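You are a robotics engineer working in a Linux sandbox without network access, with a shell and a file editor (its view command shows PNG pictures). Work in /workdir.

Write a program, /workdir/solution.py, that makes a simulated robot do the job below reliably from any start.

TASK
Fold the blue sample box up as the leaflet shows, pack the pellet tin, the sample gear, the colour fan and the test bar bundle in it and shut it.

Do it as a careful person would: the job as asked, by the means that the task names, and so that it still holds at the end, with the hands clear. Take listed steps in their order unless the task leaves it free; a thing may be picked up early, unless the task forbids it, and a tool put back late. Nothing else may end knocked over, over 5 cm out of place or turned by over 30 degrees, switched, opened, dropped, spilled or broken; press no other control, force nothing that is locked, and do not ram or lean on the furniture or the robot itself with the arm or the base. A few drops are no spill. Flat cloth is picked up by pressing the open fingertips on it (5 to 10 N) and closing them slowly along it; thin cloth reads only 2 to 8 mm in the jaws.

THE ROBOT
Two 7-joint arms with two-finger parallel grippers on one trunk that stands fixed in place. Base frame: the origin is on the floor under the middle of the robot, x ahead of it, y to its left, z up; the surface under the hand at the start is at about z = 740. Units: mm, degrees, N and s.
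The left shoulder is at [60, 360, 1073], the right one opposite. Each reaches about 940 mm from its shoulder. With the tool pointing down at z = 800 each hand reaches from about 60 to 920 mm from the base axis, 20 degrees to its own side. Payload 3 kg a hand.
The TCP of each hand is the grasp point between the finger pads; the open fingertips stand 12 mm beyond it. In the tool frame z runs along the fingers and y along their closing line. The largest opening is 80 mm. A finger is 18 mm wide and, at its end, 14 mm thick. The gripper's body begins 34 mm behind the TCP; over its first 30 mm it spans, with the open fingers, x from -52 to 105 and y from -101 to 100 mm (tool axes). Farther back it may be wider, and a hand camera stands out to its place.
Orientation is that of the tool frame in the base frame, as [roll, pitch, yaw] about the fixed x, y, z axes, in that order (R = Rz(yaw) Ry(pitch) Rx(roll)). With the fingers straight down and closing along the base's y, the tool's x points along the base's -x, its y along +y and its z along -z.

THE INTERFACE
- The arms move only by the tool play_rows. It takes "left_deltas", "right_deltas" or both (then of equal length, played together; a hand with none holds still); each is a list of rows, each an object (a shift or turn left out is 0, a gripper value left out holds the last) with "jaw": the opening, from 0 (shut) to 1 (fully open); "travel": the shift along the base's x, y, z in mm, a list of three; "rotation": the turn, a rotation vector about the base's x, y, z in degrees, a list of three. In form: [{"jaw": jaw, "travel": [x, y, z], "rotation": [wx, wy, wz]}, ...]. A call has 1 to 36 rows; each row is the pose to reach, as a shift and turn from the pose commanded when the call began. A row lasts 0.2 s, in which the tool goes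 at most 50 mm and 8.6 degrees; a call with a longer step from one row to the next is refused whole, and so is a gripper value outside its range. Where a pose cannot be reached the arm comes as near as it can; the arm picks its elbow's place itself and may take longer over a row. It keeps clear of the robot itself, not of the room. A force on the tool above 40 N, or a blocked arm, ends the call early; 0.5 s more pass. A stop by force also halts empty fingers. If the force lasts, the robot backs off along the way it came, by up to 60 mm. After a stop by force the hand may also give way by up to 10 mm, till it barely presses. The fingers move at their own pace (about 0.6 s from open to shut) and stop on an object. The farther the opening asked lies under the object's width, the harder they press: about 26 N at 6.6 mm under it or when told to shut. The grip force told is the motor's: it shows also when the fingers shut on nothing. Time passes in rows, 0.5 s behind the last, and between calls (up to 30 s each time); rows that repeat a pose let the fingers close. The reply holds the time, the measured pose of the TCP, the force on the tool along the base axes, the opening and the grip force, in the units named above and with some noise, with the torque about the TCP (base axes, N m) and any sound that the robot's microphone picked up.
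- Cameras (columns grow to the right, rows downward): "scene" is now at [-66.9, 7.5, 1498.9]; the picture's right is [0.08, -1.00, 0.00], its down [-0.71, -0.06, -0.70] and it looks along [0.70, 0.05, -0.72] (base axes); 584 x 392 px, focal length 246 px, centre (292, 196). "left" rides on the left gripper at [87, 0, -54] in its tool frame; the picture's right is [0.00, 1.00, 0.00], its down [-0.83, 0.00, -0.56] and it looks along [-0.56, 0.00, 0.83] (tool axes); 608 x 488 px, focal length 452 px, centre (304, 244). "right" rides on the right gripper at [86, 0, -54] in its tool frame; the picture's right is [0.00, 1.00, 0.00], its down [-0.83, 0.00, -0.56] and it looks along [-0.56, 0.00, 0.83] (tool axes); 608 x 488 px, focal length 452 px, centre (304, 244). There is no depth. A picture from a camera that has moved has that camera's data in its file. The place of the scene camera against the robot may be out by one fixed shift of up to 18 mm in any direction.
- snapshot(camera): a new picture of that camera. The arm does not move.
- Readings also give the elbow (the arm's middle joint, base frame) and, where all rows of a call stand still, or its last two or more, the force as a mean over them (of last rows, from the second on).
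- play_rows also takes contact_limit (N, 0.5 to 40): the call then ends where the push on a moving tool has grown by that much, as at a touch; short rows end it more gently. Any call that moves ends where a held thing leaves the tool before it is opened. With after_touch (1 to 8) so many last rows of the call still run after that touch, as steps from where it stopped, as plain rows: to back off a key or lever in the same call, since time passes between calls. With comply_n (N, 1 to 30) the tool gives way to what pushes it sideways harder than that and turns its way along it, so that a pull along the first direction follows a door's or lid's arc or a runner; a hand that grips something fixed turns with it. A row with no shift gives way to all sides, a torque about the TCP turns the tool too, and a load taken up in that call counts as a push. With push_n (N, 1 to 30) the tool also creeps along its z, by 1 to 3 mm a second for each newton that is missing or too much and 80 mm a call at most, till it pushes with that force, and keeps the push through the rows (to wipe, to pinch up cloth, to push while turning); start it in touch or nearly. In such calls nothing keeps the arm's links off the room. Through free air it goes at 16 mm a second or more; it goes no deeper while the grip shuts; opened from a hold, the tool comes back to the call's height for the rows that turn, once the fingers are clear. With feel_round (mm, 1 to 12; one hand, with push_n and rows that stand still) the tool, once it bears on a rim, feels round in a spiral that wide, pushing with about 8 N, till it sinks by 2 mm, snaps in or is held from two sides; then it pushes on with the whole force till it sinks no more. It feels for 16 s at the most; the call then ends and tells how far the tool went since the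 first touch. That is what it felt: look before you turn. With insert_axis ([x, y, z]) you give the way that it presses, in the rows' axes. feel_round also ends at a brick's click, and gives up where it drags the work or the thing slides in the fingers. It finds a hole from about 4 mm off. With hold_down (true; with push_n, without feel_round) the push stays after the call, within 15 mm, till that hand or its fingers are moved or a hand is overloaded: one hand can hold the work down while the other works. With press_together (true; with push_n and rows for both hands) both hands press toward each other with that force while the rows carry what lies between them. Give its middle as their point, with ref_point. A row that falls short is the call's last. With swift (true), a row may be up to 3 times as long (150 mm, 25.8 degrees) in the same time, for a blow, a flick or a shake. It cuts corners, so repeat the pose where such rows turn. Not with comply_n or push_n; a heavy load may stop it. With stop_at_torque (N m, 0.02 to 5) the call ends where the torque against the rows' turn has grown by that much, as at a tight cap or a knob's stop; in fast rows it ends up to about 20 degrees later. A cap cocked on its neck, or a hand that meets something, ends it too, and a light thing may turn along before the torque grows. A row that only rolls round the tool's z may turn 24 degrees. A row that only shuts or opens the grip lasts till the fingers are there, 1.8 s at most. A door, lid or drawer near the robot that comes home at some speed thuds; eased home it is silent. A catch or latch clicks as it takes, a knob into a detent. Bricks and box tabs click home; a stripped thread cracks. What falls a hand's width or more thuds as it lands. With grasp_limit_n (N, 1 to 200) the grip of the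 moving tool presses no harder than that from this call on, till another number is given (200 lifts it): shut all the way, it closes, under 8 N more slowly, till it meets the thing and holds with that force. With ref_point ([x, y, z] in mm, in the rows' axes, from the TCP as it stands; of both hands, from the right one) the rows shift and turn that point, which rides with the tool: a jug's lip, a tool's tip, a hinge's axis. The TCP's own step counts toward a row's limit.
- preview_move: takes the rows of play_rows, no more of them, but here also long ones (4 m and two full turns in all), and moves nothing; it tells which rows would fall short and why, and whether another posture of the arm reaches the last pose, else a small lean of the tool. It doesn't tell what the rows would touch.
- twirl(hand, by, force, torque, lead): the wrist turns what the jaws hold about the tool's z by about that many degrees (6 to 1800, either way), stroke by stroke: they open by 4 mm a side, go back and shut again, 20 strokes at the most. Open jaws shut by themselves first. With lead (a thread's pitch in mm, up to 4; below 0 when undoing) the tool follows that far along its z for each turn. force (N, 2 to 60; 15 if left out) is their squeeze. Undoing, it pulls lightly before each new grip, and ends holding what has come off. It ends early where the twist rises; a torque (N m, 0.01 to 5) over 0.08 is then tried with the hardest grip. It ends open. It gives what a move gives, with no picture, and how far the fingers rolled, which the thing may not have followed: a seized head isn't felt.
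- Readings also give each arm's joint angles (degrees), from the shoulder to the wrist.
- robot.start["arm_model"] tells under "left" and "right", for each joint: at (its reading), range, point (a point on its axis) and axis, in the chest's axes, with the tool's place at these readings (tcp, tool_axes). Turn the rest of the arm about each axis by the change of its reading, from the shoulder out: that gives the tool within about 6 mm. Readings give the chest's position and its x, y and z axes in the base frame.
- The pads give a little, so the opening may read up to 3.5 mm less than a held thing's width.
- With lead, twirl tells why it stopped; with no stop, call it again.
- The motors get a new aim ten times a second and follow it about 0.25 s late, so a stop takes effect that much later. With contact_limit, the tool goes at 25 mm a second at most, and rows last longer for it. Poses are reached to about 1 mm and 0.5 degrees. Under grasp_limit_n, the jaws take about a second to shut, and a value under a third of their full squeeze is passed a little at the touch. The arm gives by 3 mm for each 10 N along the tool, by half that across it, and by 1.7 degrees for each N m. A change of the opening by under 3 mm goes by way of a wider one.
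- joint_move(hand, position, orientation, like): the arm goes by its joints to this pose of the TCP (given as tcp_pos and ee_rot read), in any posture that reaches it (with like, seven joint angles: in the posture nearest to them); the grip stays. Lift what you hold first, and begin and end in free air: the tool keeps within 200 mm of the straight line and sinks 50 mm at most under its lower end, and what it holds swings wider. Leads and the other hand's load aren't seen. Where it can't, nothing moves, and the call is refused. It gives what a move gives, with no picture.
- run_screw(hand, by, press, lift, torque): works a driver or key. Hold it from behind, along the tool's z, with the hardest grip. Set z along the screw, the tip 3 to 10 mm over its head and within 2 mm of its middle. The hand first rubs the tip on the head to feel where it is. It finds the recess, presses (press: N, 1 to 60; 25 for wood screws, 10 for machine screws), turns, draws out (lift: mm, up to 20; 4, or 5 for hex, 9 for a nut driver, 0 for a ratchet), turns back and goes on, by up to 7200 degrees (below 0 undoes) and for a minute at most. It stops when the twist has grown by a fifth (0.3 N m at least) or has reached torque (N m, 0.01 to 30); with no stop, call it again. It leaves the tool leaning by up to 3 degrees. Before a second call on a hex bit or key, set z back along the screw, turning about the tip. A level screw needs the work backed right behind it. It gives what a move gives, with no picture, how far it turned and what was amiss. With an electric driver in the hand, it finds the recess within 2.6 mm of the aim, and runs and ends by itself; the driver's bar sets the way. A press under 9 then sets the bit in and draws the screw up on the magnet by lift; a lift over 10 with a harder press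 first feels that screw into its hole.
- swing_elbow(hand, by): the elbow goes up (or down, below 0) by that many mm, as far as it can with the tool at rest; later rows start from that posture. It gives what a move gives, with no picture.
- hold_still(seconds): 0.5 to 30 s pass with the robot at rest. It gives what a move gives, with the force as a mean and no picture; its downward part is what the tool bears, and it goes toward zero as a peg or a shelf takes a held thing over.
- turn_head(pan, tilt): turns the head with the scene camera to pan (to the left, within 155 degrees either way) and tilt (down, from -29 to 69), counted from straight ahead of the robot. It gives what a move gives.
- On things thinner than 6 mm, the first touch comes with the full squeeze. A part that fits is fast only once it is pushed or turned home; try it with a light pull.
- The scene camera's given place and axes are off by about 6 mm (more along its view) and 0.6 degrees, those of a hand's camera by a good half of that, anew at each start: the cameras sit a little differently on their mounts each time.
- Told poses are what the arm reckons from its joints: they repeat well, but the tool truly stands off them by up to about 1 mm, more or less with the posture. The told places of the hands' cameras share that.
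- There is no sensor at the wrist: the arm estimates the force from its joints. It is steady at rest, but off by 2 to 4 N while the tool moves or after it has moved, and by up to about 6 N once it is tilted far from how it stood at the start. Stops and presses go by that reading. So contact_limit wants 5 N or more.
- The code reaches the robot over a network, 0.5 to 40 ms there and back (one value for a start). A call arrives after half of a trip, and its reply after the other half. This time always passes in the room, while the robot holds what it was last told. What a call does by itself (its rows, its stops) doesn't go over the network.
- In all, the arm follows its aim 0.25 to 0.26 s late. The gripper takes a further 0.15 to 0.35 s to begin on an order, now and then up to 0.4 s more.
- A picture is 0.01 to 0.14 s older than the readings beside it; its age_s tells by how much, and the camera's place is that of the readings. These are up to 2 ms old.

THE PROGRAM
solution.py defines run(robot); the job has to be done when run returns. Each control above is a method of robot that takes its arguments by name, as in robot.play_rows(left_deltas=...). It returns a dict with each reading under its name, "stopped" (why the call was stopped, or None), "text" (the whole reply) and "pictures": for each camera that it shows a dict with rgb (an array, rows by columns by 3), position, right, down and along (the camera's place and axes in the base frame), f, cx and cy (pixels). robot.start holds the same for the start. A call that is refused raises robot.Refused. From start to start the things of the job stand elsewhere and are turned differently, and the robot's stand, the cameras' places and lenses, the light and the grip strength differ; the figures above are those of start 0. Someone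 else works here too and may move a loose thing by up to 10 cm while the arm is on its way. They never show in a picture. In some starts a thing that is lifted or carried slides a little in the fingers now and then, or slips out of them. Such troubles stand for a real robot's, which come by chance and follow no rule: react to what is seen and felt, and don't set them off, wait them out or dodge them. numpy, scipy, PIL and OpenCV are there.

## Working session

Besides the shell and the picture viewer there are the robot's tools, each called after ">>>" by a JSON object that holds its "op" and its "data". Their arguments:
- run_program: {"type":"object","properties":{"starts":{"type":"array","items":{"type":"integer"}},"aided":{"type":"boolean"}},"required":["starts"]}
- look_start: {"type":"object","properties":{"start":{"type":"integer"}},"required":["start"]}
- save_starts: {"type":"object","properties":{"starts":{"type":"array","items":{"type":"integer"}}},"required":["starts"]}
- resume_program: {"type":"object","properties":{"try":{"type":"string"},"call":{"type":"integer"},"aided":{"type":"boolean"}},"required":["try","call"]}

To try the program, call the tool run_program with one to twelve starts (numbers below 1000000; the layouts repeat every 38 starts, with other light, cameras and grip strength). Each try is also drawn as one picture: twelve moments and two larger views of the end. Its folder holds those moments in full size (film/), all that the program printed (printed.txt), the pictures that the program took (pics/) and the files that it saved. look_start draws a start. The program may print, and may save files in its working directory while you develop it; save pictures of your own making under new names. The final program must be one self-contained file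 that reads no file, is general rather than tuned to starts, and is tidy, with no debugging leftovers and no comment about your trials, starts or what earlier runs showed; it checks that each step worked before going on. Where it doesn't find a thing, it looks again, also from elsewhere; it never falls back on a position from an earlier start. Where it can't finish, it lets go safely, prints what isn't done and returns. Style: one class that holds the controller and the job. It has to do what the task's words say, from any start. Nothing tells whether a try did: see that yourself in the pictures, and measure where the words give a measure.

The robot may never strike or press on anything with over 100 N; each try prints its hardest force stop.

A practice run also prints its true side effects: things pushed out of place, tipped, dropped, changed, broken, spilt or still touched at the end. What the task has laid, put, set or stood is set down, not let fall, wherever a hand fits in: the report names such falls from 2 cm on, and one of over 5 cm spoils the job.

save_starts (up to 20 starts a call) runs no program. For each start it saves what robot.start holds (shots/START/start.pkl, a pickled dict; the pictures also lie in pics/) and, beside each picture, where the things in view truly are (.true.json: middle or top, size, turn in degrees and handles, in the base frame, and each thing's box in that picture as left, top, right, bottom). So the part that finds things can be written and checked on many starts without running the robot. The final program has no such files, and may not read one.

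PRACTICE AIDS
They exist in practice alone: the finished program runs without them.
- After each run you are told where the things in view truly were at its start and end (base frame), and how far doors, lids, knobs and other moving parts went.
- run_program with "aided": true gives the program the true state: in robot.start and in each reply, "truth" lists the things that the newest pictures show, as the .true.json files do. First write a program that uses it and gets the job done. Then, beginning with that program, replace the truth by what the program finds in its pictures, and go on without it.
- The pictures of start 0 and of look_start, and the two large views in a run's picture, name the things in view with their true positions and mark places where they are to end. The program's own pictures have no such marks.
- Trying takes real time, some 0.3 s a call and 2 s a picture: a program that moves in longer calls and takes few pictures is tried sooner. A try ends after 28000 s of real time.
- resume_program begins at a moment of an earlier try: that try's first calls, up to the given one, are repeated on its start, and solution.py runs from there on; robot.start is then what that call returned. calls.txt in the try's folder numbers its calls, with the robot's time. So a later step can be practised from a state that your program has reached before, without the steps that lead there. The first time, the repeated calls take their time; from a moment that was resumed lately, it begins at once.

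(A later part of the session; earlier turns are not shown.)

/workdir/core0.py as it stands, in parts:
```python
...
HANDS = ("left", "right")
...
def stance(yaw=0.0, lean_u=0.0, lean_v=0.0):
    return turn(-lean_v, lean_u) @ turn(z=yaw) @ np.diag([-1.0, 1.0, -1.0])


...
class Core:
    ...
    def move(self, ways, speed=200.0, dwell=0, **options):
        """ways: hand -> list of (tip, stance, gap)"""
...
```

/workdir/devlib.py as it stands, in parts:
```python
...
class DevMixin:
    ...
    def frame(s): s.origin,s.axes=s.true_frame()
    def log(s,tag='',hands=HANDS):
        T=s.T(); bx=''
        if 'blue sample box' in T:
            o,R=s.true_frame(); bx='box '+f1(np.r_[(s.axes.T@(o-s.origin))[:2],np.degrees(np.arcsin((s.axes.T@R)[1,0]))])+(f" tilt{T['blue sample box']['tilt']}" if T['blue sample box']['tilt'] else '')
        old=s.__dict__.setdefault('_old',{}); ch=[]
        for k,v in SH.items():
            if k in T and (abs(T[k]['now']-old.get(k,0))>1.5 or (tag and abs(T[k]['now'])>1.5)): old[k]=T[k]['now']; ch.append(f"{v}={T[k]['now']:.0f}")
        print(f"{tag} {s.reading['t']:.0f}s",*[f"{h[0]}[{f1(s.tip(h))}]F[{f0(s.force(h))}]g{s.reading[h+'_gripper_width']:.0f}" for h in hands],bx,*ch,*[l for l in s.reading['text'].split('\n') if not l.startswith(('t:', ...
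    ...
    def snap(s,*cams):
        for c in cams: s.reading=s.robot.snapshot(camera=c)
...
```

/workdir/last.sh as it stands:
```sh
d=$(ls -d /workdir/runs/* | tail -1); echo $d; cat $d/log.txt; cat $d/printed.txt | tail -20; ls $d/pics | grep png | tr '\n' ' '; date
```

```bash
cd /workdir && ./last.sh
```

```text
/workdir/runs/028_start12
state from /workdir/runs/026_start12/state.pkl 114.7
 119s r[50.2,-213.3,6.1]F[-1,-0,0]g0 box -0.2,-0.7,-0.1 LS=81 LFE=79 RFE=80 LBE=81
 120s l[-19.9,49.7,14.5]F[-1,1,2]g0 box -0.2,-0.7,-0.1 RS=79
 122s l[-20.1,49.7,6.7]F[0,-2,16]g0 box -0.2,-0.7,-0.1
 123s r[50.4,-213.9,0.5]F[-2,-0,5]g0 box -0.2,-0.7,-0.1
 126s r[50.3,-208.2,1.7]F[1,-5,0]g0 box 0.1,0.1,0.1
 128s r[50.5,-166.6,74.6]F[1,-5,3]g0 box 0.4,1.0,0.3 FW=33 WT=15 IW=14
 130s r[50.4,-151.3,81.1]F[-2,-6,4]g0 box 0.3,1.0,0.2 FW=36 WT=26
 131s r[50.6,-134.4,81.1]F[-0,-4,3]g0 box 0.4,1.0,0.2 FW=33 WT=47
 132s r[50.4,-115.5,77.7]F[-0,-5,3]g0 box 0.4,1.0,0.2 WT=66
 133s r[49.6,-92.7,71.7]F[-3,-4,2]g0 box 0.4,1.0,0.3 FW=40 WT=81 IW=12
 134s r[49.9,-78.7,71.2]F[-2,-4,1]g0 box 0.4,1.0,0.3 FW=50 WT=86 IW=10
 136s r[49.6,-62.8,68.2]F[-3,-1,4]g0 box 0.4,1.0,0.3 LFE=90 RFE=91 FW=62
 137s r[49.9,-48.9,61.8]F[-1,-2,3]g0 box 0.4,1.0,0.3 LS=83 RS=83 LFE=108 RFE=110 FW=75
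 138s r[50.1,-47.3,60.7]F[1,0,6]g0 box 0.5,1.0,0.3 LFE=111 RFE=112
 141s r[49.4,-81.3,59.2]F[1,0,0]g65 box 0.5,1.0,0.3 RS=81 LFE=80 RFE=81 FW=45 WT=64 IW=1
 143s r[51.3,-82.6,51.1]F[-4,-9,12]g65 box 0.8,1.8,0.6 FW=38 WT=104 IW=4
 144s r[52.0,-77.4,55.1]F[-2,-9,15]g52 box 1.0,1.9,0.8 LFE=98 RFE=100 FW=51 WT=107 IW=0
 145s r[51.8,-75.1,55.2]F[-5,-9,18]g49 box 1.1,1.9,0.8 RS=83 LFE=104 RFE=106 FW=56
 147s r[52.1,-75.5,52.3]F[-8,-11,25]g45 box 1.2,2.1,0.8 LS=86 RS=85 LFE=106 RFE=108 WT=110 IW=-2
 148s r[53.9,-75.0,53.4]F[0,-2,4]g38 box 2.1,2.8,1.0 RS=83 LFE=91 RFE=93 FW=53 WT=102 IW=3 stopped in row 2 (right hand): the force on the tool passed its limit at 40 N (the readings are from after the stop); the commanded pose is now the measured one

    run(back,[p],speed=25)
    ~~~^^^^^^^^^^^^^^^^^^^
  File "solution.py", line 178, in run
    def run(f,pts,**k): s.move({'right':[f(*p) for p in pts]},**k)
                        ~~~~~~^^^^^^^^^^^^^^^^^^^^^^^^^^^^^^^^^^^^
  File "solution.py", line 257, in move
    try: return super().move(ways,*a,**k)
                ~~~~~~~~~~~~^^^^^^^^^^^^^
  File "solution.py", line 75, in move
    self.play(rows, **options)
    ~~~~~~~~~^^^^^^^^^^^^^^^^^
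  File "solution.py", line 92, in play
    raise Trouble(stopped)
<run_path>.Trouble: stopped in row 2 (right hand): the force on the tool passed its limit at 40 N (the readings are from after the stop); the commanded pose is now the measured one

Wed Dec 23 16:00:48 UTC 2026ls: cannot access '/workdir/runs/028_start12/pics': No such file or directory
```

```bash
cd /workdir && ls && cat core0.py && cat steps.py
```

```text
D23.pkl
b.sh
core0.py
devlib.py
exp.py
exp_all.py
exp_front.py
exp_pair.py
fitc.py
kin.py
last.sh
lib0.py
log.txt
mont.py
ortho.py
pics
runs
shots
show_truth.py
solution.py
start0
steps.py
tail.py
import re
import numpy as np
import cv2
from scipy.spatial.transform import Rotation

HANDS = ("left", "right")
TIP = 12.0


def cos(a):
    return np.cos(np.radians(a))


def sin(a):
    return np.sin(np.radians(a))


def turn(x=0.0, y=0.0, z=0.0):
    return Rotation.from_rotvec([x, y, z], degrees=True).as_matrix()


def stance(yaw=0.0, lean_u=0.0, lean_v=0.0):
    return turn(-lean_v, lean_u) @ turn(z=yaw) @ np.diag([-1.0, 1.0, -1.0])


class Trouble(Exception):
    pass


class Core:
    def __init__(self, robot):
        self.robot = robot
        self.reading = robot.start
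        self.origin = np.array([0.0, 0.0, 740.0])
        self.axes = np.eye(3)
        self.aim = {}
        self.carrying = False
        self.gap = {h: min(80.0, self.reading[h + "_gripper_width"]) for h in HANDS}
        for hand in HANDS:
            self.aim[hand] = self.measured(hand)

    def measured(self, hand):
        rotation = Rotation.from_euler("xyz", self.reading[hand + "_ee_rot"], degrees=True)
        return np.array(self.reading[hand + "_tcp_pos"], float), rotation.as_matrix()

    def tip(self, hand, aimed=False):
        place, axes = self.aim[hand] if aimed else self.measured(hand)
        return self.axes.T @ (place + TIP * axes[:, 2] - self.origin)

    def force(self, hand):
        return self.axes.T @ np.array(self.reading[hand + "_force"])

    def move(self, ways, speed=200.0, dwell=0, **options):
        """ways: hand -> list of (tip, stance, gap)"""
        now = {h: (*self.aim[h], self.gap[h]) for h in ways}
        rows = {h: [] for h in ways}
        for leg in range(max(len(w) for w in ways.values())):
            goal, count = {}, 1
            for hand, way in ways.items():
                place, axes, gap = now[hand]
                tip, new_axes, new_gap = (*way[leg], None, None)[:3] if leg < len(way) else (None,) * 3
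                new_axes = axes if new_axes is None else self.axes @ new_axes
                tip = place + TIP * axes[:, 2] if tip is None else self.origin + self.axes @ np.array(tip, float)
                goal[hand] = (tip - TIP * new_axes[:, 2], new_axes, gap if new_gap is None else new_gap)
                angle = np.degrees(Rotation.from_matrix(new_axes @ axes.T).magnitude())
                count = max(count, int(np.ceil(max(np.linalg.norm(goal[hand][0] - place) / (0.2 * speed), angle / 8.0))))
            for hand in ways:
                (place, axes, gap), (new_place, new_axes, new_gap) = now[hand], goal[hand]
                swing = Rotation.from_matrix(new_axes @ axes.T).as_rotvec(degrees=True)
                for part in np.arange(1, count + 1) / count:
                    rows[hand].append((place + part * (new_place - place), turn(*(part * swing)) @ axes, new_gap))
            now = goal
        for hand in ways:
            rows[hand] += rows[hand][-1:] * dwell
        self.play(rows, **options)

    def play(self, rows, **options):
        while any(rows.values()):
            deltas = {h + "_deltas": [self.delta(h, *row) for row in rows[h][:36]] for h in rows}
            self.reading = self.robot.play_rows(**deltas, **options)
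            stopped, done = self.reading["stopped"], 36
            for hand in rows:
                *self.aim[hand], self.gap[hand] = rows[hand][:36][-1]
            if stopped:
                done = int(re.search(r"row (\d+)|$", stopped).group(1) or 1)
                count = len(rows[hand])
                for hand in HANDS:
                    rows.setdefault(hand, [(*self.aim[hand], self.gap[hand])] * count)
                    rows[hand].insert(done - 1, rows[hand][done - 1])
                    self.aim[hand] = self.measured(hand)
                if self.carrying or "left the tool" not in stopped:
                    raise Trouble(stopped)
            elif "out of reach" in self.reading["text"]:
                for hand in rows:
                    self.aim[hand] = self.measured(hand)
                raise Trouble("reach")
            rows = {h: rows[h][done:] for h in rows}

    def delta(self, hand, place, axes, gap):
        start, start_axes = self.aim[hand]
        swing = Rotation.from_matrix(axes @ start_axes.T).as_rotvec(degrees=True)
        return {"travel": (place - start).tolist(), "rotation": swing.tolist(), "jaw": float(np.clip(gap / 80.0, 0, 1))}

    def go(self, hand, tip=None, axes=None, gap=None, **options):
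        self.move({hand: [(tip, axes, gap)]}, **options)

    def trace(self, hand, tips, **options):
        self.move({hand: [(tip,) for tip in tips]}, **options)

    def wait(self, seconds):
        self.reading = self.robot.hold_still(seconds=seconds)

    def settle(self, hand):
        self.aim[hand] = (self.measured(hand)[0], self.aim[hand][1])
SHOULDER={'left':np.array([60,360,0.]),'right':np.array([60,-360,0.])}
class Steps(Core):
    def corner(self, axes, direction, gap=0.0):
        """Offset from the tip's middle to the part of the finger ends that lies foremost along direction."""
        along = axes.T @ np.array(direction, float)
        side = np.where(np.abs(along[:2]) > 0.2, np.sign(along[:2]), 0.0)
        return axes[:, :2] @ (side * [8.7, 14.0 + gap / 2])
    def drop(self, axes, gap=0.0):
        return np.abs(axes[2, :2]) @ [8.7, 14.0 + gap / 2]
    def hop(self, targets, height=80.0):
        ways = {}
        for hand, (tip, axes, gap) in targets.items():
            here = self.tip(hand, True)
            ways[hand] = [([*here[:2], max(here[2], height)],), ([*tip[:2], max(tip[2], height)], axes, gap), (tip,)]
        self.move(ways)
    def give(self, hand, force):
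        """How far beyond a contact the hand has to aim to press with this force."""
        outward = self.axes.T @ (self.aim[hand][0] - SHOULDER[hand])
        soft = np.array([*0.6 * outward[:2] / np.linalg.norm(outward[:2]), 0.8])
        return 0.28 * np.array(force, float) + 0.3 * soft * (soft @ force)
    def hold(self, hand, u, v, axes, gap, against=(0, 0), force=16.0, height=80.0):
        spot = np.array([u, v, 3.0 + self.drop(axes, gap)])
        self.hop({hand: (spot + [0, 0, 5], axes, gap)}, height)
        self.trace(hand, [spot - [0, 0, 1], spot + self.give(hand, [*against, -force])], speed=15)
    def feel_table(self, spots):
        """Touch the flat card with the fingertips; gives the height at which they just clear the table."""
        self.hop({h: ([*spot, 7], axes, gap) for h, (spot, axes, gap) in spots.items()}, 30)
        self.move({h: [([*spots[h][0], 0.5],)] for h in spots}, speed=12, dwell=1)
        return {h: self.tip(h)[2] - 2.2 for h in spots}
    def fold(self, hand, side, hinge, v, width, low, angle, seconds):
        def at(r, a, lean, lift=0.0, push=0.0):
            axes = stance(0, side * lean)
            z = r * sin(a) + lift + np.interp(a, [0, 90, 180], [low, 1.5, 3])
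            bend = min(a / 4, 4) * (push > 0)
            force = [-side * (push * cos(a) + bend * sin(a)), 0, bend * cos(a) - push * sin(a)]
            return np.array([side * (hinge + r * cos(a) + sin(a)), v, z]) - side * 8.7 * axes[:, 0] + self.give(hand, force), axes, 0
        self.hop({hand: at(width + 5, 0, -3, 5)}, height=12)
        self.move({hand: [at(width + 3, 0, -3), at(width - 0.5, 0, -3), at(width - 1, 0, -3, 0, 16)]}, speed=12)
        self.move({hand: [at(width - 1.5, a, -3, 0, 16) for a in (8, 16, 22, 28)]}, speed=30)
        self.move({hand: [at(width + 5, 25, -3), at(width + 5, 0, 0, 3)]}, speed=50)
        self.move({hand: [at(width + 2, 0, 0, 0.8), at(width - 5.5, 0, 0, 0.5)]}, speed=15)
        for aa in ((10,20),(32,45),(60,75,90),(105,120),(132,angle)):
            self.move({hand: [at(width - np.interp(a, [0, 20, 45, 70], [5.5, 6.5, 8.5, 9.5]), a, min(25, 0.6 * a)) for a in aa]}, speed=35)
        self.wait(seconds); self.log('held')
        self.move({hand: [at(width - 9, a, 25) for a in (120, 100, 85, 70)] + [at(width - 9, 70, 25, 40)]}, speed=80)
    def sides(self):
        low = self.feel_table({"left": ((100, 25), stance(), 0), "right": ((-80, -25), stance(), 0)})
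        self.hop({"left": ([157, 25, 8], stance(), 0), "right": ([-45, -25, 12], stance(0, -15), 60)}, height=12)
        self.hold("right", -45, -25, stance(0, -15), 60, (7, 0), 28, height=12)
        self.fold("left", 1, 91.5, 22, 51.5, low["left"]-1.0, 142, 8)
        if self.ang('right side')<50: raise Trouble('x')
        self.hop({"right": ([-157, -25, 8], stance(), 0)}, height=12)
        self.hold("left", 18, 25, stance(0, 25), 60, (-7, 0), 28)
        self.fold("right", -1, 91.5, -22, 51.5, low["right"]-.3, 142, 8)
        if self.ang('left side')<50: raise Trouble('x')
    def front(self):
        s = self
        U = 50
        def at(d,z,gap,lean,lu,part):
            axes=stance(0,lu,-lean)
            return np.array([U,-86.5+d,z])-axes[:,1]*part, axes, gap
        def lead(d,z,gap,lean=0,lu=0): return at(d,z,gap,lean,lu,14+gap/2)
        def back(d,z,gap,lean=0,lu=0): return at(d,z,gap,lean,lu,-gap/2)
        def run(f,pts,**k): s.move({'right':[f(*p) for p in pts]},**k)
        s.hop({'right':lead(-113,5,0)})
        s.hold('left',-20,50,stance(0,12,22),0,(0,-2),20)
        run(lead,[(-113,-1.8,0)],speed=12,dwell=1)
        low=s.tip('right')[2]+0.5
        run(lead,[(-113,low+.2,0),(-113,low+.2,0),(-110,low,0),(-104.5,low,0)],speed=12)
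        run(lead,[(-(104.5-a/25)*cos(a),(104.5-a/25)*sin(a)+low,0,a*.6) for a in (4,8,15,22,30,40,50)],speed=50)
        for p in ((-51,86,0,33),(-35,88,0,38),(-18,86,0,43),(4,81,0,46)):
            run(lead,[p],speed=30)
        for a in (105,118,131):
            run(lead,[(-79*cos(a),1.5+79*sin(a),0,138-a)],speed=30)
        run(lead,[(52,56,0,-4)],speed=30)
        run(lead,[(52,56,g,-4) for g in range(4,66,4)],speed=30)
        run(lead,[(52,57,64,8),(52,59,64,17)],speed=30)
        run(lead,[(52,59,g,17) for g in (60,56,52)],speed=30)
        for p in ((-7,40,48,15),(-6,35,44,10),(-4,30,38,5,3),(-2,24,30,0,5),(-2,18,22,0,5),(-2,18,14,0,5)):
            run(back,[p],speed=25)
        run(back,[(-1,16,9,0,3)],speed=20,dwell=1)
        for z in (12,9,6,3,0): run(back,[(-1,z,9,0,3)],speed=12,dwell=1)
        s.log('PINCH')
        run(back,[(-8.6,18,24,0,5)],dwell=3)
        run(back,[(-8.6,80,24,0,5)])
    def ear(self, hand, side, end, angle, seconds):
        axes = stance(0, 0, 6 * end)
        hinge = np.array([side * 94.0, end * 83.3, 33.0])
        def at(a, r=45):
            along = np.array([-side * sin(a), end * cos(a), 0])
            push = np.array([-side * cos(a), -end * sin(a), 0])
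            return hinge + r * along - 1.5 * push - self.corner(axes, push) * [1, 1, 0]
        self.hop({hand: (at(-25), axes, 0)})
        self.trace(hand, [at(a) for a in np.linspace(15, angle, 9)], speed=70)
        self.wait(seconds)
        self.trace(hand, [at(a) for a in (120, 90, 60)] + [at(60) + [0, 0, 45]], speed=120)
    def ears(self):
        self.frame()
        self.hop({"left": ([0, 215, 80], stance(), 80), "right": ([-120, -130, 80], stance(), 0)})
        self.hold("left", 0, 215, stance(), 80)
        for side in (-1, 1):
            self.ear("right", side, -1, 148, 2)
        self.frame()
        self.hop({"left": ([120, 130, 80], stance(), 0), "right": ([0, -172, 80], stance(90, 0, -12), 80)})
        self.hold("right", 0, -172, stance(90, 0, -12), 80)
        for side in (1, -1):
            self.ear("left", side, 1, 148, 2)
```

```bash
cd /workdir && cat devlib.py exp.py exp_all.py tail.py b.sh last.sh mont.py; ls runs
```

```text
import time, traceback
np.set_printoptions(precision=1,suppress=True,linewidth=200)
_f=open('log.txt','w')
def print(*a):
    _f.write(' '.join(str(x) for x in a)+'\n'); _f.flush()
SH={'left side':'LS','right side':'RS','left front ear':'LFE','right front ear':'RFE','left back ear':'LBE','right back ear':'RBE','front wall':'FW','wall top':'WT','inner wall':'IW','back wall':'BW','lid':'LID','lid flap':'FL','left lid wing':'LW','right lid wing':'RW'}
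PIV={'left side':(-91.5,0),'right side':(91.5,0),'front wall':(0,-86.5),'back wall':(0,86.5)}
def f1(v): return ','.join(f'{x:.1f}' for x in v)
def f0(v): return ','.join(f'{x:.0f}' for x in v)
class DevMixin:
    quiet=False
    def T(s): return {t['name'].replace('blue sample box ',''):t for t in s.reading.get('truth',[])}
    def ang(s,n): return s.T().get(n,{}).get('now',np.nan)
    def true_frame(s):
        T=s.T(); b=T['blue sample box']; A=[(0,0)];B=[b['centre'][:2]]
        for k,p in PIV.items():
            if k in T: A.append(p);B.append(T[k]['pivot'][:2])
        a=np.radians(b['yaw']);ev=np.array([-np.sin(a),np.cos(a)])
        for k in('lid','lid flap','inner wall','wall top'):
            if k in T:
                for w in('pivot','centre'): B.append(T[k][w][:2]);A.append((0,(np.array(B[-1])-B[0])@ev))
        A=np.array(A,float);B=np.array(B);a0=A-A.mean(0);b0=B-B.mean(0)
        yaw=np.degrees(np.arctan2((a0[:,0]*b0[:,1]-a0[:,1]*b0[:,0]).sum(),(a0*b0).sum()))
        R=turn(z=yaw); return np.r_[B.mean(0)-R[:2,:2]@A.mean(0),740.],R
    def frame(s): s.origin,s.axes=s.true_frame()
    def log(s,tag='',hands=HANDS):
        T=s.T(); bx=''
        if 'blue sample box' in T:
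            o,R=s.true_frame(); bx='box '+f1(np.r_[(s.axes.T@(o-s.origin))[:2],np.degrees(np.arcsin((s.axes.T@R)[1,0]))])+(f" tilt{T['blue sample box']['tilt']}" if T['blue sample box']['tilt'] else '')
        old=s.__dict__.setdefault('_old',{}); ch=[]
        for k,v in SH.items():
            if k in T and (abs(T[k]['now']-old.get(k,0))>1.5 or (tag and abs(T[k]['now'])>1.5)): old[k]=T[k]['now']; ch.append(f"{v}={T[k]['now']:.0f}")
        print(f"{tag} {s.reading['t']:.0f}s",*[f"{h[0]}[{f1(s.tip(h))}]F[{f0(s.force(h))}]g{s.reading[h+'_gripper_width']:.0f}" for h in hands],bx,*ch,*[l for l in s.reading['text'].split('\n') if not l.startswith(('t:','left_','right_','chest','head','left joints','right joints','stops so'))])
    def move(s,ways,*a,**k):
        try: return super().move(ways,*a,**k)
        finally:
            s.keep()
            if not s.quiet: s.log('',list(ways))
    def snap(s,*cams):
        for c in cams: s.reading=s.robot.snapshot(camera=c)
    def keep(s):
        import pickle
        K=s.__dict__.setdefault('_kept',[])
        K.append((s.reading['t'],np.r_[s.reading['left_tcp_pos'],s.reading['right_tcp_pos']],pickle.dumps({k:v for k,v in s.__dict__.items() if k not in('robot','reading') and k[0]!='_'})))
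        pickle.dump(K,open('state.pkl','wb'))
        D=s.__dict__.setdefault('_D',[])
        for h in HANDS: D.append(dict(t=s.reading['t'],h=h,aim=s.aim[h],meas=s.measured(h),q=s.reading[h+'_joint angles'],F=s.reading[h+'_force'],T=s.reading[h+'_wrist_torque']))
        pickle.dump(D,open('D.pkl','wb'))
    def resume(s):
        import pickle,glob
        if s.reading['t']<1: return
        P=np.r_[s.reading['left_tcp_pos'],s.reading['right_tcp_pos']]
        for f in sorted(glob.glob('/workdir/runs/*/state.pkl'))[::-1]:
            for t,p,st in pickle.load(open(f,'rb'))[::-1]:
                if abs(t-s.reading['t'])<1.5 and np.abs(p-P).max()<1.5:
                    s.__dict__.update(pickle.loads(st)); print('state from',f,t); s.quiet=False; return
        print('no state: resync')
        s.move({h:[(s.tip(h,True)+[0,0,12],)] for h in HANDS},dwell=2)
        for h in HANDS: s.aim[h]=s.measured(h)
class Dev(DevMixin,Steps):
    def job(s):
        s.frame()
        s.front(); s.log('FRONT'); s.snap('left','right')
class Dev(DevMixin,Steps):
    def job(s):
        s.frame()
        s.sides(); s.log('SIDES')
        s.quiet=True
        s.ears(); s.log('EARS')
        s.quiet=False
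        s.frame()
        s.front(); s.log('FRONT'); s.snap('left','right')
def run(robot):
    d=Dev(robot)
    try: d.resume(); d.job()
    except Exception: print(traceback.format_exc()[-700:])
cd /workdir; cat core0.py steps.py devlib.py exp.py tail.py > solution.py
d=$(ls -d /workdir/runs/* | tail -1); echo $d; cat $d/log.txt; cat $d/printed.txt | tail -20; ls $d/pics | grep png | tr '\n' ' '; date
import sys
from PIL import Image, ImageDraw
def mont(fs,out,cols=3,rot=False,scale=1):
    ims=[Image.open(f).convert('RGB') for f in fs]
    if rot: ims=[i.rotate(180) if 'scene' not in f else i for i,f in zip(ims,fs)]
    ims=[i.resize((int(i.width*scale),int(i.height*scale)),Image.LANCZOS) for i in ims]
    w=max(i.width for i in ims);h=max(i.height for i in ims)
    cols=min(cols,len(ims))
    W=Image.new('RGB',(cols*w,((len(ims)+cols-1)//cols)*h))
    for k,i in enumerate(ims):
        ImageDraw.Draw(i).text((3,3),fs[k].split('/')[-1],fill=(255,255,0))
        W.paste(i,((k%cols)*w,(k//cols)*h))
    W.save(out)
if __name__=='__main__':
    mont(sys.argv[4:],'/workdir/pics/m.png',int(sys.argv[1]),int(sys.argv[2]),float(sys.argv[3]))
002_start0
003_start0
004_start0
005_start0
006_start0
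007_start0
008_start0
009_start0
010_start12
011_start12
012_start12
013_start12
014_start12
015_start12
016_start12
017_start12
018_start12
019_start12
020_start12
021_start12
022_start12
023_start12
024_start12
025_start12
026_start12
027_start12
028_start12
```

```bash
cd /workdir && cat runs/027_start12/log.txt; echo; cat runs/028_start12/log.txt; cat runs/027_start12/calls.txt | tail -30 | cut -c1-150; ls runs/027_start12 runs/027_start12/*
```

```text
state from /workdir/runs/026_start12/state.pkl 114.7
front(); s.log('FRONT'); s.snap('left','right')
    ~~~~~~~^^
  File "solution.py", line 183, in front
    run(back,[(-1,16,9,0,3)],speed=20,dwell=1)
    ~~~^^^^^^^^^^^^^^^^^^^^^^^^^^^^^^^^^^^^^^^
  File "solution.py", line 166, in run
    def run(f,pts,**k): s.move({'right':[f(*p) for p in pts]},**k)
                        ~~~~~~^^^^^^^^^^^^^^^^^^^^^^^^^^^^^^^^^^^^
  File "solution.py", line 245, in move
    try: return super().move(ways,*a,**k)
                ~~~~~~~~~~~~^^^^^^^^^^^^^
  File "solution.py", line 81, in move
    raise Trouble(self.reading["stopped"])
<run_path>.Trouble: stopped in row 2 (right hand): the held thing left the tool; the commanded pose is now the measured one


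state from /workdir/runs/026_start12/state.pkl 114.7
 119s r[50.2,-213.3,6.1]F[-1,-0,0]g0 box -0.2,-0.7,-0.1 LS=81 LFE=79 RFE=80 LBE=81
 120s l[-19.9,49.7,14.5]F[-1,1,2]g0 box -0.2,-0.7,-0.1 RS=79
 122s l[-20.1,49.7,6.7]F[0,-2,16]g0 box -0.2,-0.7,-0.1
 123s r[50.4,-213.9,0.5]F[-2,-0,5]g0 box -0.2,-0.7,-0.1
 126s r[50.3,-208.2,1.7]F[1,-5,0]g0 box 0.1,0.1,0.1
 128s r[50.5,-166.6,74.6]F[1,-5,3]g0 box 0.4,1.0,0.3 FW=33 WT=15 IW=14
 130s r[50.4,-151.3,81.1]F[-2,-6,4]g0 box 0.3,1.0,0.2 FW=36 WT=26
 131s r[50.6,-134.4,81.1]F[-0,-4,3]g0 box 0.4,1.0,0.2 FW=33 WT=47
 132s r[50.4,-115.5,77.7]F[-0,-5,3]g0 box 0.4,1.0,0.2 WT=66
 133s r[49.6,-92.7,71.7]F[-3,-4,2]g0 box 0.4,1.0,0.3 FW=40 WT=81 IW=12
 134s r[49.9,-78.7,71.2]F[-2,-4,1]g0 box 0.4,1.0,0.3 FW=50 WT=86 IW=10
 136s r[49.6,-62.8,68.2]F[-3,-1,4]g0 box 0.4,1.0,0.3 LFE=90 RFE=91 FW=62
 137s r[49.9,-48.9,61.8]F[-1,-2,3]g0 box 0.4,1.0,0.3 LS=83 RS=83 LFE=108 RFE=110 FW=75
 138s r[50.1,-47.3,60.7]F[1,0,6]g0 box 0.5,1.0,0.3 LFE=111 RFE=112
 141s r[49.4,-81.3,59.2]F[1,0,0]g65 box 0.5,1.0,0.3 RS=81 LFE=80 RFE=81 FW=45 WT=64 IW=1
 143s r[51.3,-82.6,51.1]F[-4,-9,12]g65 box 0.8,1.8,0.6 FW=38 WT=104 IW=4
 144s r[52.0,-77.4,55.1]F[-2,-9,15]g52 box 1.0,1.9,0.8 LFE=98 RFE=100 FW=51 WT=107 IW=0
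 145s r[51.8,-75.1,55.2]F[-5,-9,18]g49 box 1.1,1.9,0.8 RS=83 LFE=104 RFE=106 FW=56
 147s r[52.1,-75.5,52.3]F[-8,-11,25]g45 box 1.2,2.1,0.8 LS=86 RS=85 LFE=106 RFE=108 WT=110 IW=-2
 148s r[53.9,-75.0,53.4]F[0,-2,4]g38 box 2.1,2.8,1.0 RS=83 LFE=91 RFE=93 FW=53 WT=102 IW=3 stopped in row 2 (right hand): the force on the tool passed its limit at 40 N (the readings are from after the stop); the commanded pose is now the measured one

    run(back,[p],speed=25)
    ~~~^^^^^^^^^^^^^^^^^^^
  File "solution.py", line 178, in run
    def run(f,pts,**k): s.move({'right':[f(*p) for p in pts]},**k)
                        ~~~~~~^^^^^^^^^^^^^^^^^^^^^^^^^^^^^^^^^^^^
  File "solution.py", line 257, in move
    try: return super().move(ways,*a,**k)
                ~~~~~~~~~~~~^^^^^^^^^^^^^
  File "solution.py", line 75, in move
    self.play(rows, **options)
    ~~~~~~~~~^^^^^^^^^^^^^^^^^
  File "solution.py", line 92, in play
    raise Trouble(stopped)
<run_path>.Trouble: stopped in row 2 (right hand): the force on the tool passed its limit at 40 N (the readings are from after the stop); the commanded pose is now the measured one

49 103.1 s hold_still
50 105.0 s play_rows
51 107.2 s play_rows
52 110.3 s play_rows
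53 112.8 s hold_still
54 114.7 s play_rows
55 118.7 s play_rows
56 120.4 s play_rows
57 122.0 s play_rows
58 123.3 s play_rows
59 125.5 s play_rows
60 128.4 s play_rows
61 129.6 s play_rows
62 130.7 s play_rows
63 131.9 s play_rows
64 133.2 s play_rows
65 134.4 s play_rows
66 135.5 s play_rows
67 136.7 s play_rows
68 137.6 s play_rows
69 141.4 s play_rows
70 142.7 s play_rows
71 143.9 s play_rows
72 145.1 s play_rows
73 146.6 s play_rows
74 148.0 s play_rows
75 149.0 s play_rows
76 150.6 s play_rows
77 151.9 s play_rows
78 153.5 s play_rows
runs/027_start12/D.pkl
runs/027_start12/calls.txt
runs/027_start12/film.png
runs/027_start12/log.txt
runs/027_start12/printed.txt
runs/027_start12/solution.py
runs/027_start12/state.pkl

runs/027_start12:
D.pkl
calls.txt
film
film.png
log.txt
printed.txt
solution.py
state.pkl

runs/027_start12/film:
00_0s.png
01_10s.png
02_21s.png
03_43s.png
04_55s.png
05_69s.png
06_82s.png
07_93s.png
08_107s.png
09_128s.png
10_143s.png
11_154s.png
```

View /workdir/start0/pics/000_scene.png

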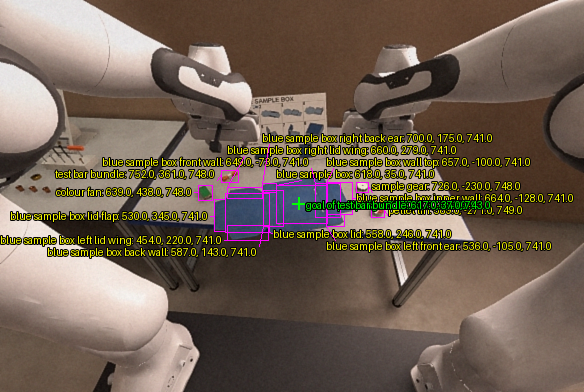

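View /workdir/runs/027_start12/film.png

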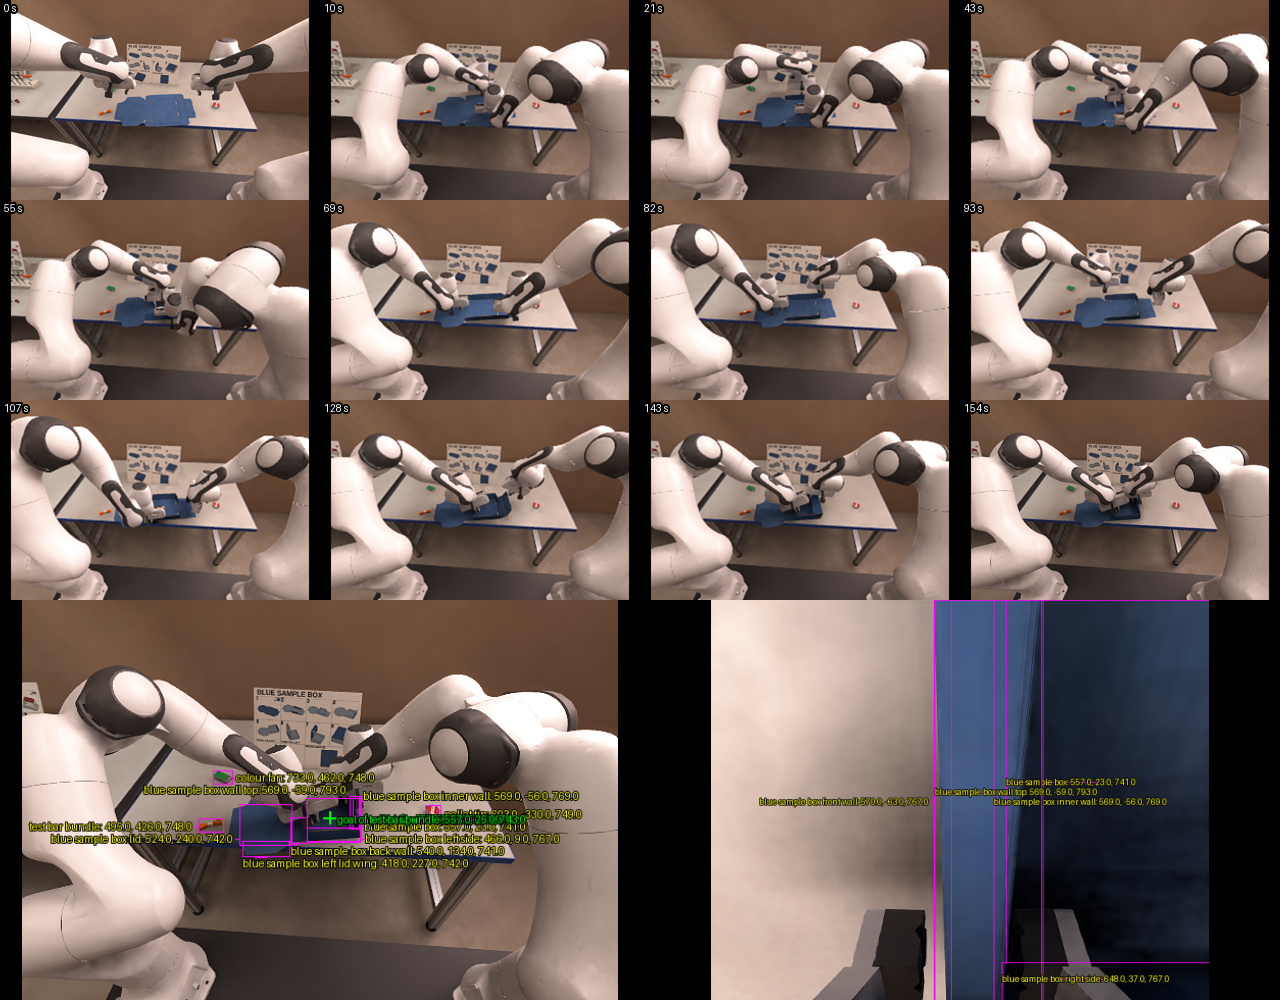

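```bash
cd /workdir && cat > exp.py <<'E'
class Dev(DevMixin,Steps):
    def job(s):
        s.frame(); s.carrying=False
        for h in HANDS: s.log('start',[h])
        U=50
        def at(d,z,gap,lean,lu,part):
            axes=stance(0,lu,-lean)
            return np.array([U,-86.5+d,z])-axes[:,1]*part, axes, gap
        def back(d,z,gap,lean=0,lu=0): return at(d,z,gap,lean,lu,-gap/2)
        def run(f,pts,**k): s.move({'right':[f(*p) for p in pts]},**k)
        run(back,[(-1,16,9,0,3)],speed=20,dwell=1)
        for z in (12,9,6,4,2,0):
            run(back,[(-1,z,9,0,3)],speed=12,dwell=1); s.log('z',['right'])
        s.log('PINCH')
        run(back,[(-8.6,18,24,0,5)],dwell=3)
        run(back,[(-8.6,80,24,0,5)])
        s.log('END'); s.snap('left','right')
E
./b.sh
```

```text
(no output)
```

>>> {"op": "resume_program", "data": {"try": "027_start12", "call": 78, "aided": true}}

```text
start 12: the program ran to its end; ended at 164 s after 11 calls; force stops 0; side effects: sb box is still touched; picture: runs/029_start12/film.png
truly, at the start (base frame, mm): blue sample box middle [558.0, 20.0, 741.0], turned 7.0 degrees; pellet tin middle [603.0, -330.0, 749.0], turned -19.0 degrees; blue sample box inside top [558.0, 22.0, 743.0], turned 7.0 degrees; sample gear middle [857.0, -206.0, 748.0], turned -154.0 degrees; colour fan middle [733.0, 462.0, 748.0], turned 65.0 degrees; test bar bundle middle [495.0, 426.0, 748.0], turned -66.0 degrees; blue sample box left lid wing middle [425.0, 228.0, 741.0], turned to 0.0 degrees (shut 90.0, open 0.0); blue sample box left front ear middle [456.0, -105.0, 741.0], turned to -0.0 degrees (shut 90.0, open 0.0); blue sample box inner wall middle [579.0, -148.0, 741.0], turned to -0.0 degrees (shut 90.0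, open 0.0); blue sample box lid middle [532.0, 238.0, 741.0], turned to 0.0 degrees (shut 90.0, open 0.0); blue sample box lid flap middle [520.0, 340.0, 741.0], turned to 0.0 degrees (shut 90.0, open 0.0); blue sample box wall top middle [575.0, -120.0, 741.0], turned to -0.0 degrees (shut 90.0, open 0.0); blue sample box front wall middle [572.0, -91.0, 741.0], turned to -0.0 degrees (shut 90.0, open 0.0); blue sample box left back ear middle [429.0, 117.0, 741.0], turned to 0.0 degrees (shut 90.0, open 0.0); blue sample box back wall middle [545.0, 132.0, 741.0], turned to -0.0 degrees (shut 90.0, open 0.0); blue sample box right lid wing middle [637.0, 254.0, 741.0], turned to 0.0 degrees (shut 90.0, open 0.0)
truly, at the end (base frame, mm): blue sample box middle [558.0, 23.0, 741.0], turned 9.0 degrees; pellet tin middle [603.0, -330.0, 749.0], turned -19.0 degrees; blue sample box inside top [557.0, 25.0, 743.0], turned 9.0 degrees; sample gear middle [857.0, -206.0, 748.0], turned -154.0 degrees; colour fan middle [733.0, 462.0, 748.0], turned 65.0 degrees; test bar bundle middle [495.0, 426.0, 748.0], turned -66.0 degrees; blue sample box left back ear middle [481.0, 100.0, 768.0], turned to 80.7 degrees (shut 90.0, open 0.0); blue sample box back wall middle [541.0, 134.0, 741.0], turned to 0.0 degrees (shut 90.0, open 0.0); blue sample box wall top middle [570.0, -60.0, 793.0], turned to 82.8 degrees (shut 90.0, open 0.0); blue sample box inner wall middle [569.0, -56.0, 768.0], turned to 96.3 degrees (shut 90.0, open 0.0); blue sample box front wall middle [571.0, -63.0, 767.0], turned to 89.5 degrees (shut 90.0, open 0.0); blue sample box left side middle [467.0, 9.0, 767.0], turned to 88.8 degrees (shut 90.0, open 0.0); blue sample box right side middle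 [649.0, 37.0, 767.0], turned to 88.8 degrees (shut 90.0, open 0.0); blue sample box lid middle [525.0, 240.0, 741.0], turned to -0.0 degrees (shut 90.0, open 0.0); blue sample box left lid wing middle [419.0, 227.0, 742.0], turned to 0.1 degrees (shut 90.0, open 0.0); blue sample box lid flap middle [510.0, 341.0, 742.0], turned to 0.0 degrees (shut 90.0, open 0.0)
truly, parts that move: blue sample box left lid wing turns from 90 (shut) to 0 (open) degrees: 0 at the start, 0 to 0.1 on the way, 0.1 at the end; blue sample box left front ear turns from 90 (shut) to 0 (open) degrees: -0 at the start, -0 to 112.5 on the way, 89.6 at the end; blue sample box inner wall turns from 90 (shut) to 0 (open) degrees: -0 at the start, -0 to 103 on the way, 96.3 at the end; blue sample box lid turns from 90 (shut) to 0 (open) degrees: 0 at the start, -0.2 to 0 on the way, -0 at the end; blue sample box lid flap turns from 90 (shut) to 0 (open) degrees: 0 at the start, 0 to 0 on the way, 0 at the end; blue sample box wall top turns from 90 (shut) to 0 (open) degrees: -0 at the start, -0.1 to 97.5 on the way, 82.8 at the end; blue sample box front wall turns from 90 (shut) to 0 (open) degrees: -0 at the start, -0 to 89.9 on the way, 89.5 at the end; blue sample box left back ear turns from 90 (shut) to 0 (open) degrees: 0 at the start, 0 to 80.8 on the way, 80.7 at the end
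```

```bash
cd /workdir && ./last.sh
```

```text
/workdir/runs/029_start12
state from /workdir/runs/027_start12/state.pkl 153.5
start 154s l[-20.2,50.5,8.5]F[-3,-1,5]g0 box 0.0,0.0,-0.0 LS=88 RS=88 LFE=90 RFE=90 LBE=81 FW=90 WT=76 IW=103 stopped in row 2 (right hand): the held thing left the tool; the commanded pose is now the measured one
start 154s r[49.3,-82.5,20.2]F[1,3,0]g23 box 0.0,0.0,-0.0 LS=88 RS=88 LFE=90 RFE=90 LBE=81 FW=90 WT=76 IW=103 stopped in row 2 (right hand): the held thing left the tool; the commanded pose is now the measured one
 156s r[50.2,-82.9,16.1]F[1,-0,1]g10 box 0.7,-0.3,0.0 WT=79 IW=101
 157s r[50.7,-83.0,14.3]F[0,0,5]g10 box 0.9,-0.3,0.1 WT=81 heard: click, click
z 157s r[50.7,-83.0,14.3]F[0,0,5]g10 box 0.9,-0.3,0.1 LS=89 RS=89 LFE=90 RFE=90 LBE=81 FW=90 WT=81 IW=99 heard: click, click
 158s r[50.9,-82.9,11.3]F[1,-1,6]g10 box 0.9,-0.3,0.1
z 158s r[50.9,-82.9,11.3]F[1,-1,6]g10 box 0.9,-0.3,0.1 LS=89 RS=89 LFE=90 RFE=90 LBE=81 FW=90 WT=82 IW=98
 159s r[51.1,-82.6,9.4]F[-2,-1,7]g10 box 0.9,-0.3,0.1
z 159s r[51.1,-82.6,9.4]F[-2,-1,7]g10 box 0.9,-0.3,0.1 LS=89 RS=89 LFE=90 RFE=90 LBE=81 FW=90 WT=82 IW=98
 160s r[51.2,-82.6,9.3]F[-1,-2,10]g10 box 0.9,-0.3,0.1
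z 160s r[51.2,-82.6,9.3]F[-1,-2,10]g10 box 0.9,-0.3,0.1 LS=89 RS=89 LFE=90 RFE=90 LBE=81 FW=90 WT=82 IW=98
 161s r[51.4,-82.6,9.2]F[-4,-3,14]g10 box 0.9,-0.3,0.1
z 161s r[51.4,-82.6,9.2]F[-4,-3,14]g10 box 0.9,-0.3,0.1 LS=89 RS=89 LFE=90 RFE=90 LBE=81 FW=90 WT=82 IW=98
 162s r[51.9,-82.7,9.2]F[-8,-3,17]g10 box 0.9,-0.2,0.1
z 162s r[51.9,-82.7,9.2]F[-8,-3,17]g10 box 0.9,-0.2,0.1 LS=89 RS=89 LFE=90 RFE=90 LBE=81 FW=90 WT=83 IW=97
PINCH 162s l[-19.5,50.2,8.6]F[-0,-0,5]g0 r[51.9,-82.7,9.2]F[-8,-3,17]g10 box 0.9,-0.2,0.1 LS=89 RS=89 LFE=90 RFE=90 LBE=81 FW=90 WT=83 IW=97
 163s r[50.3,-83.1,18.4]F[1,1,-1]g24 box 0.7,-0.3,0.0
 164s r[50.0,-82.9,79.9]F[1,0,1]g24 box 0.7,-0.3,0.0
END 164s l[-19.3,50.3,8.5]F[-2,0,7]g0 r[50.0,-82.9,79.9]F[1,0,1]g24 box 0.7,-0.3,0.0 LS=89 RS=89 LFE=90 RFE=90 LBE=81 FW=90 WT=83 IW=96
115_left.png 116_right.png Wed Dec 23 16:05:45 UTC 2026
```

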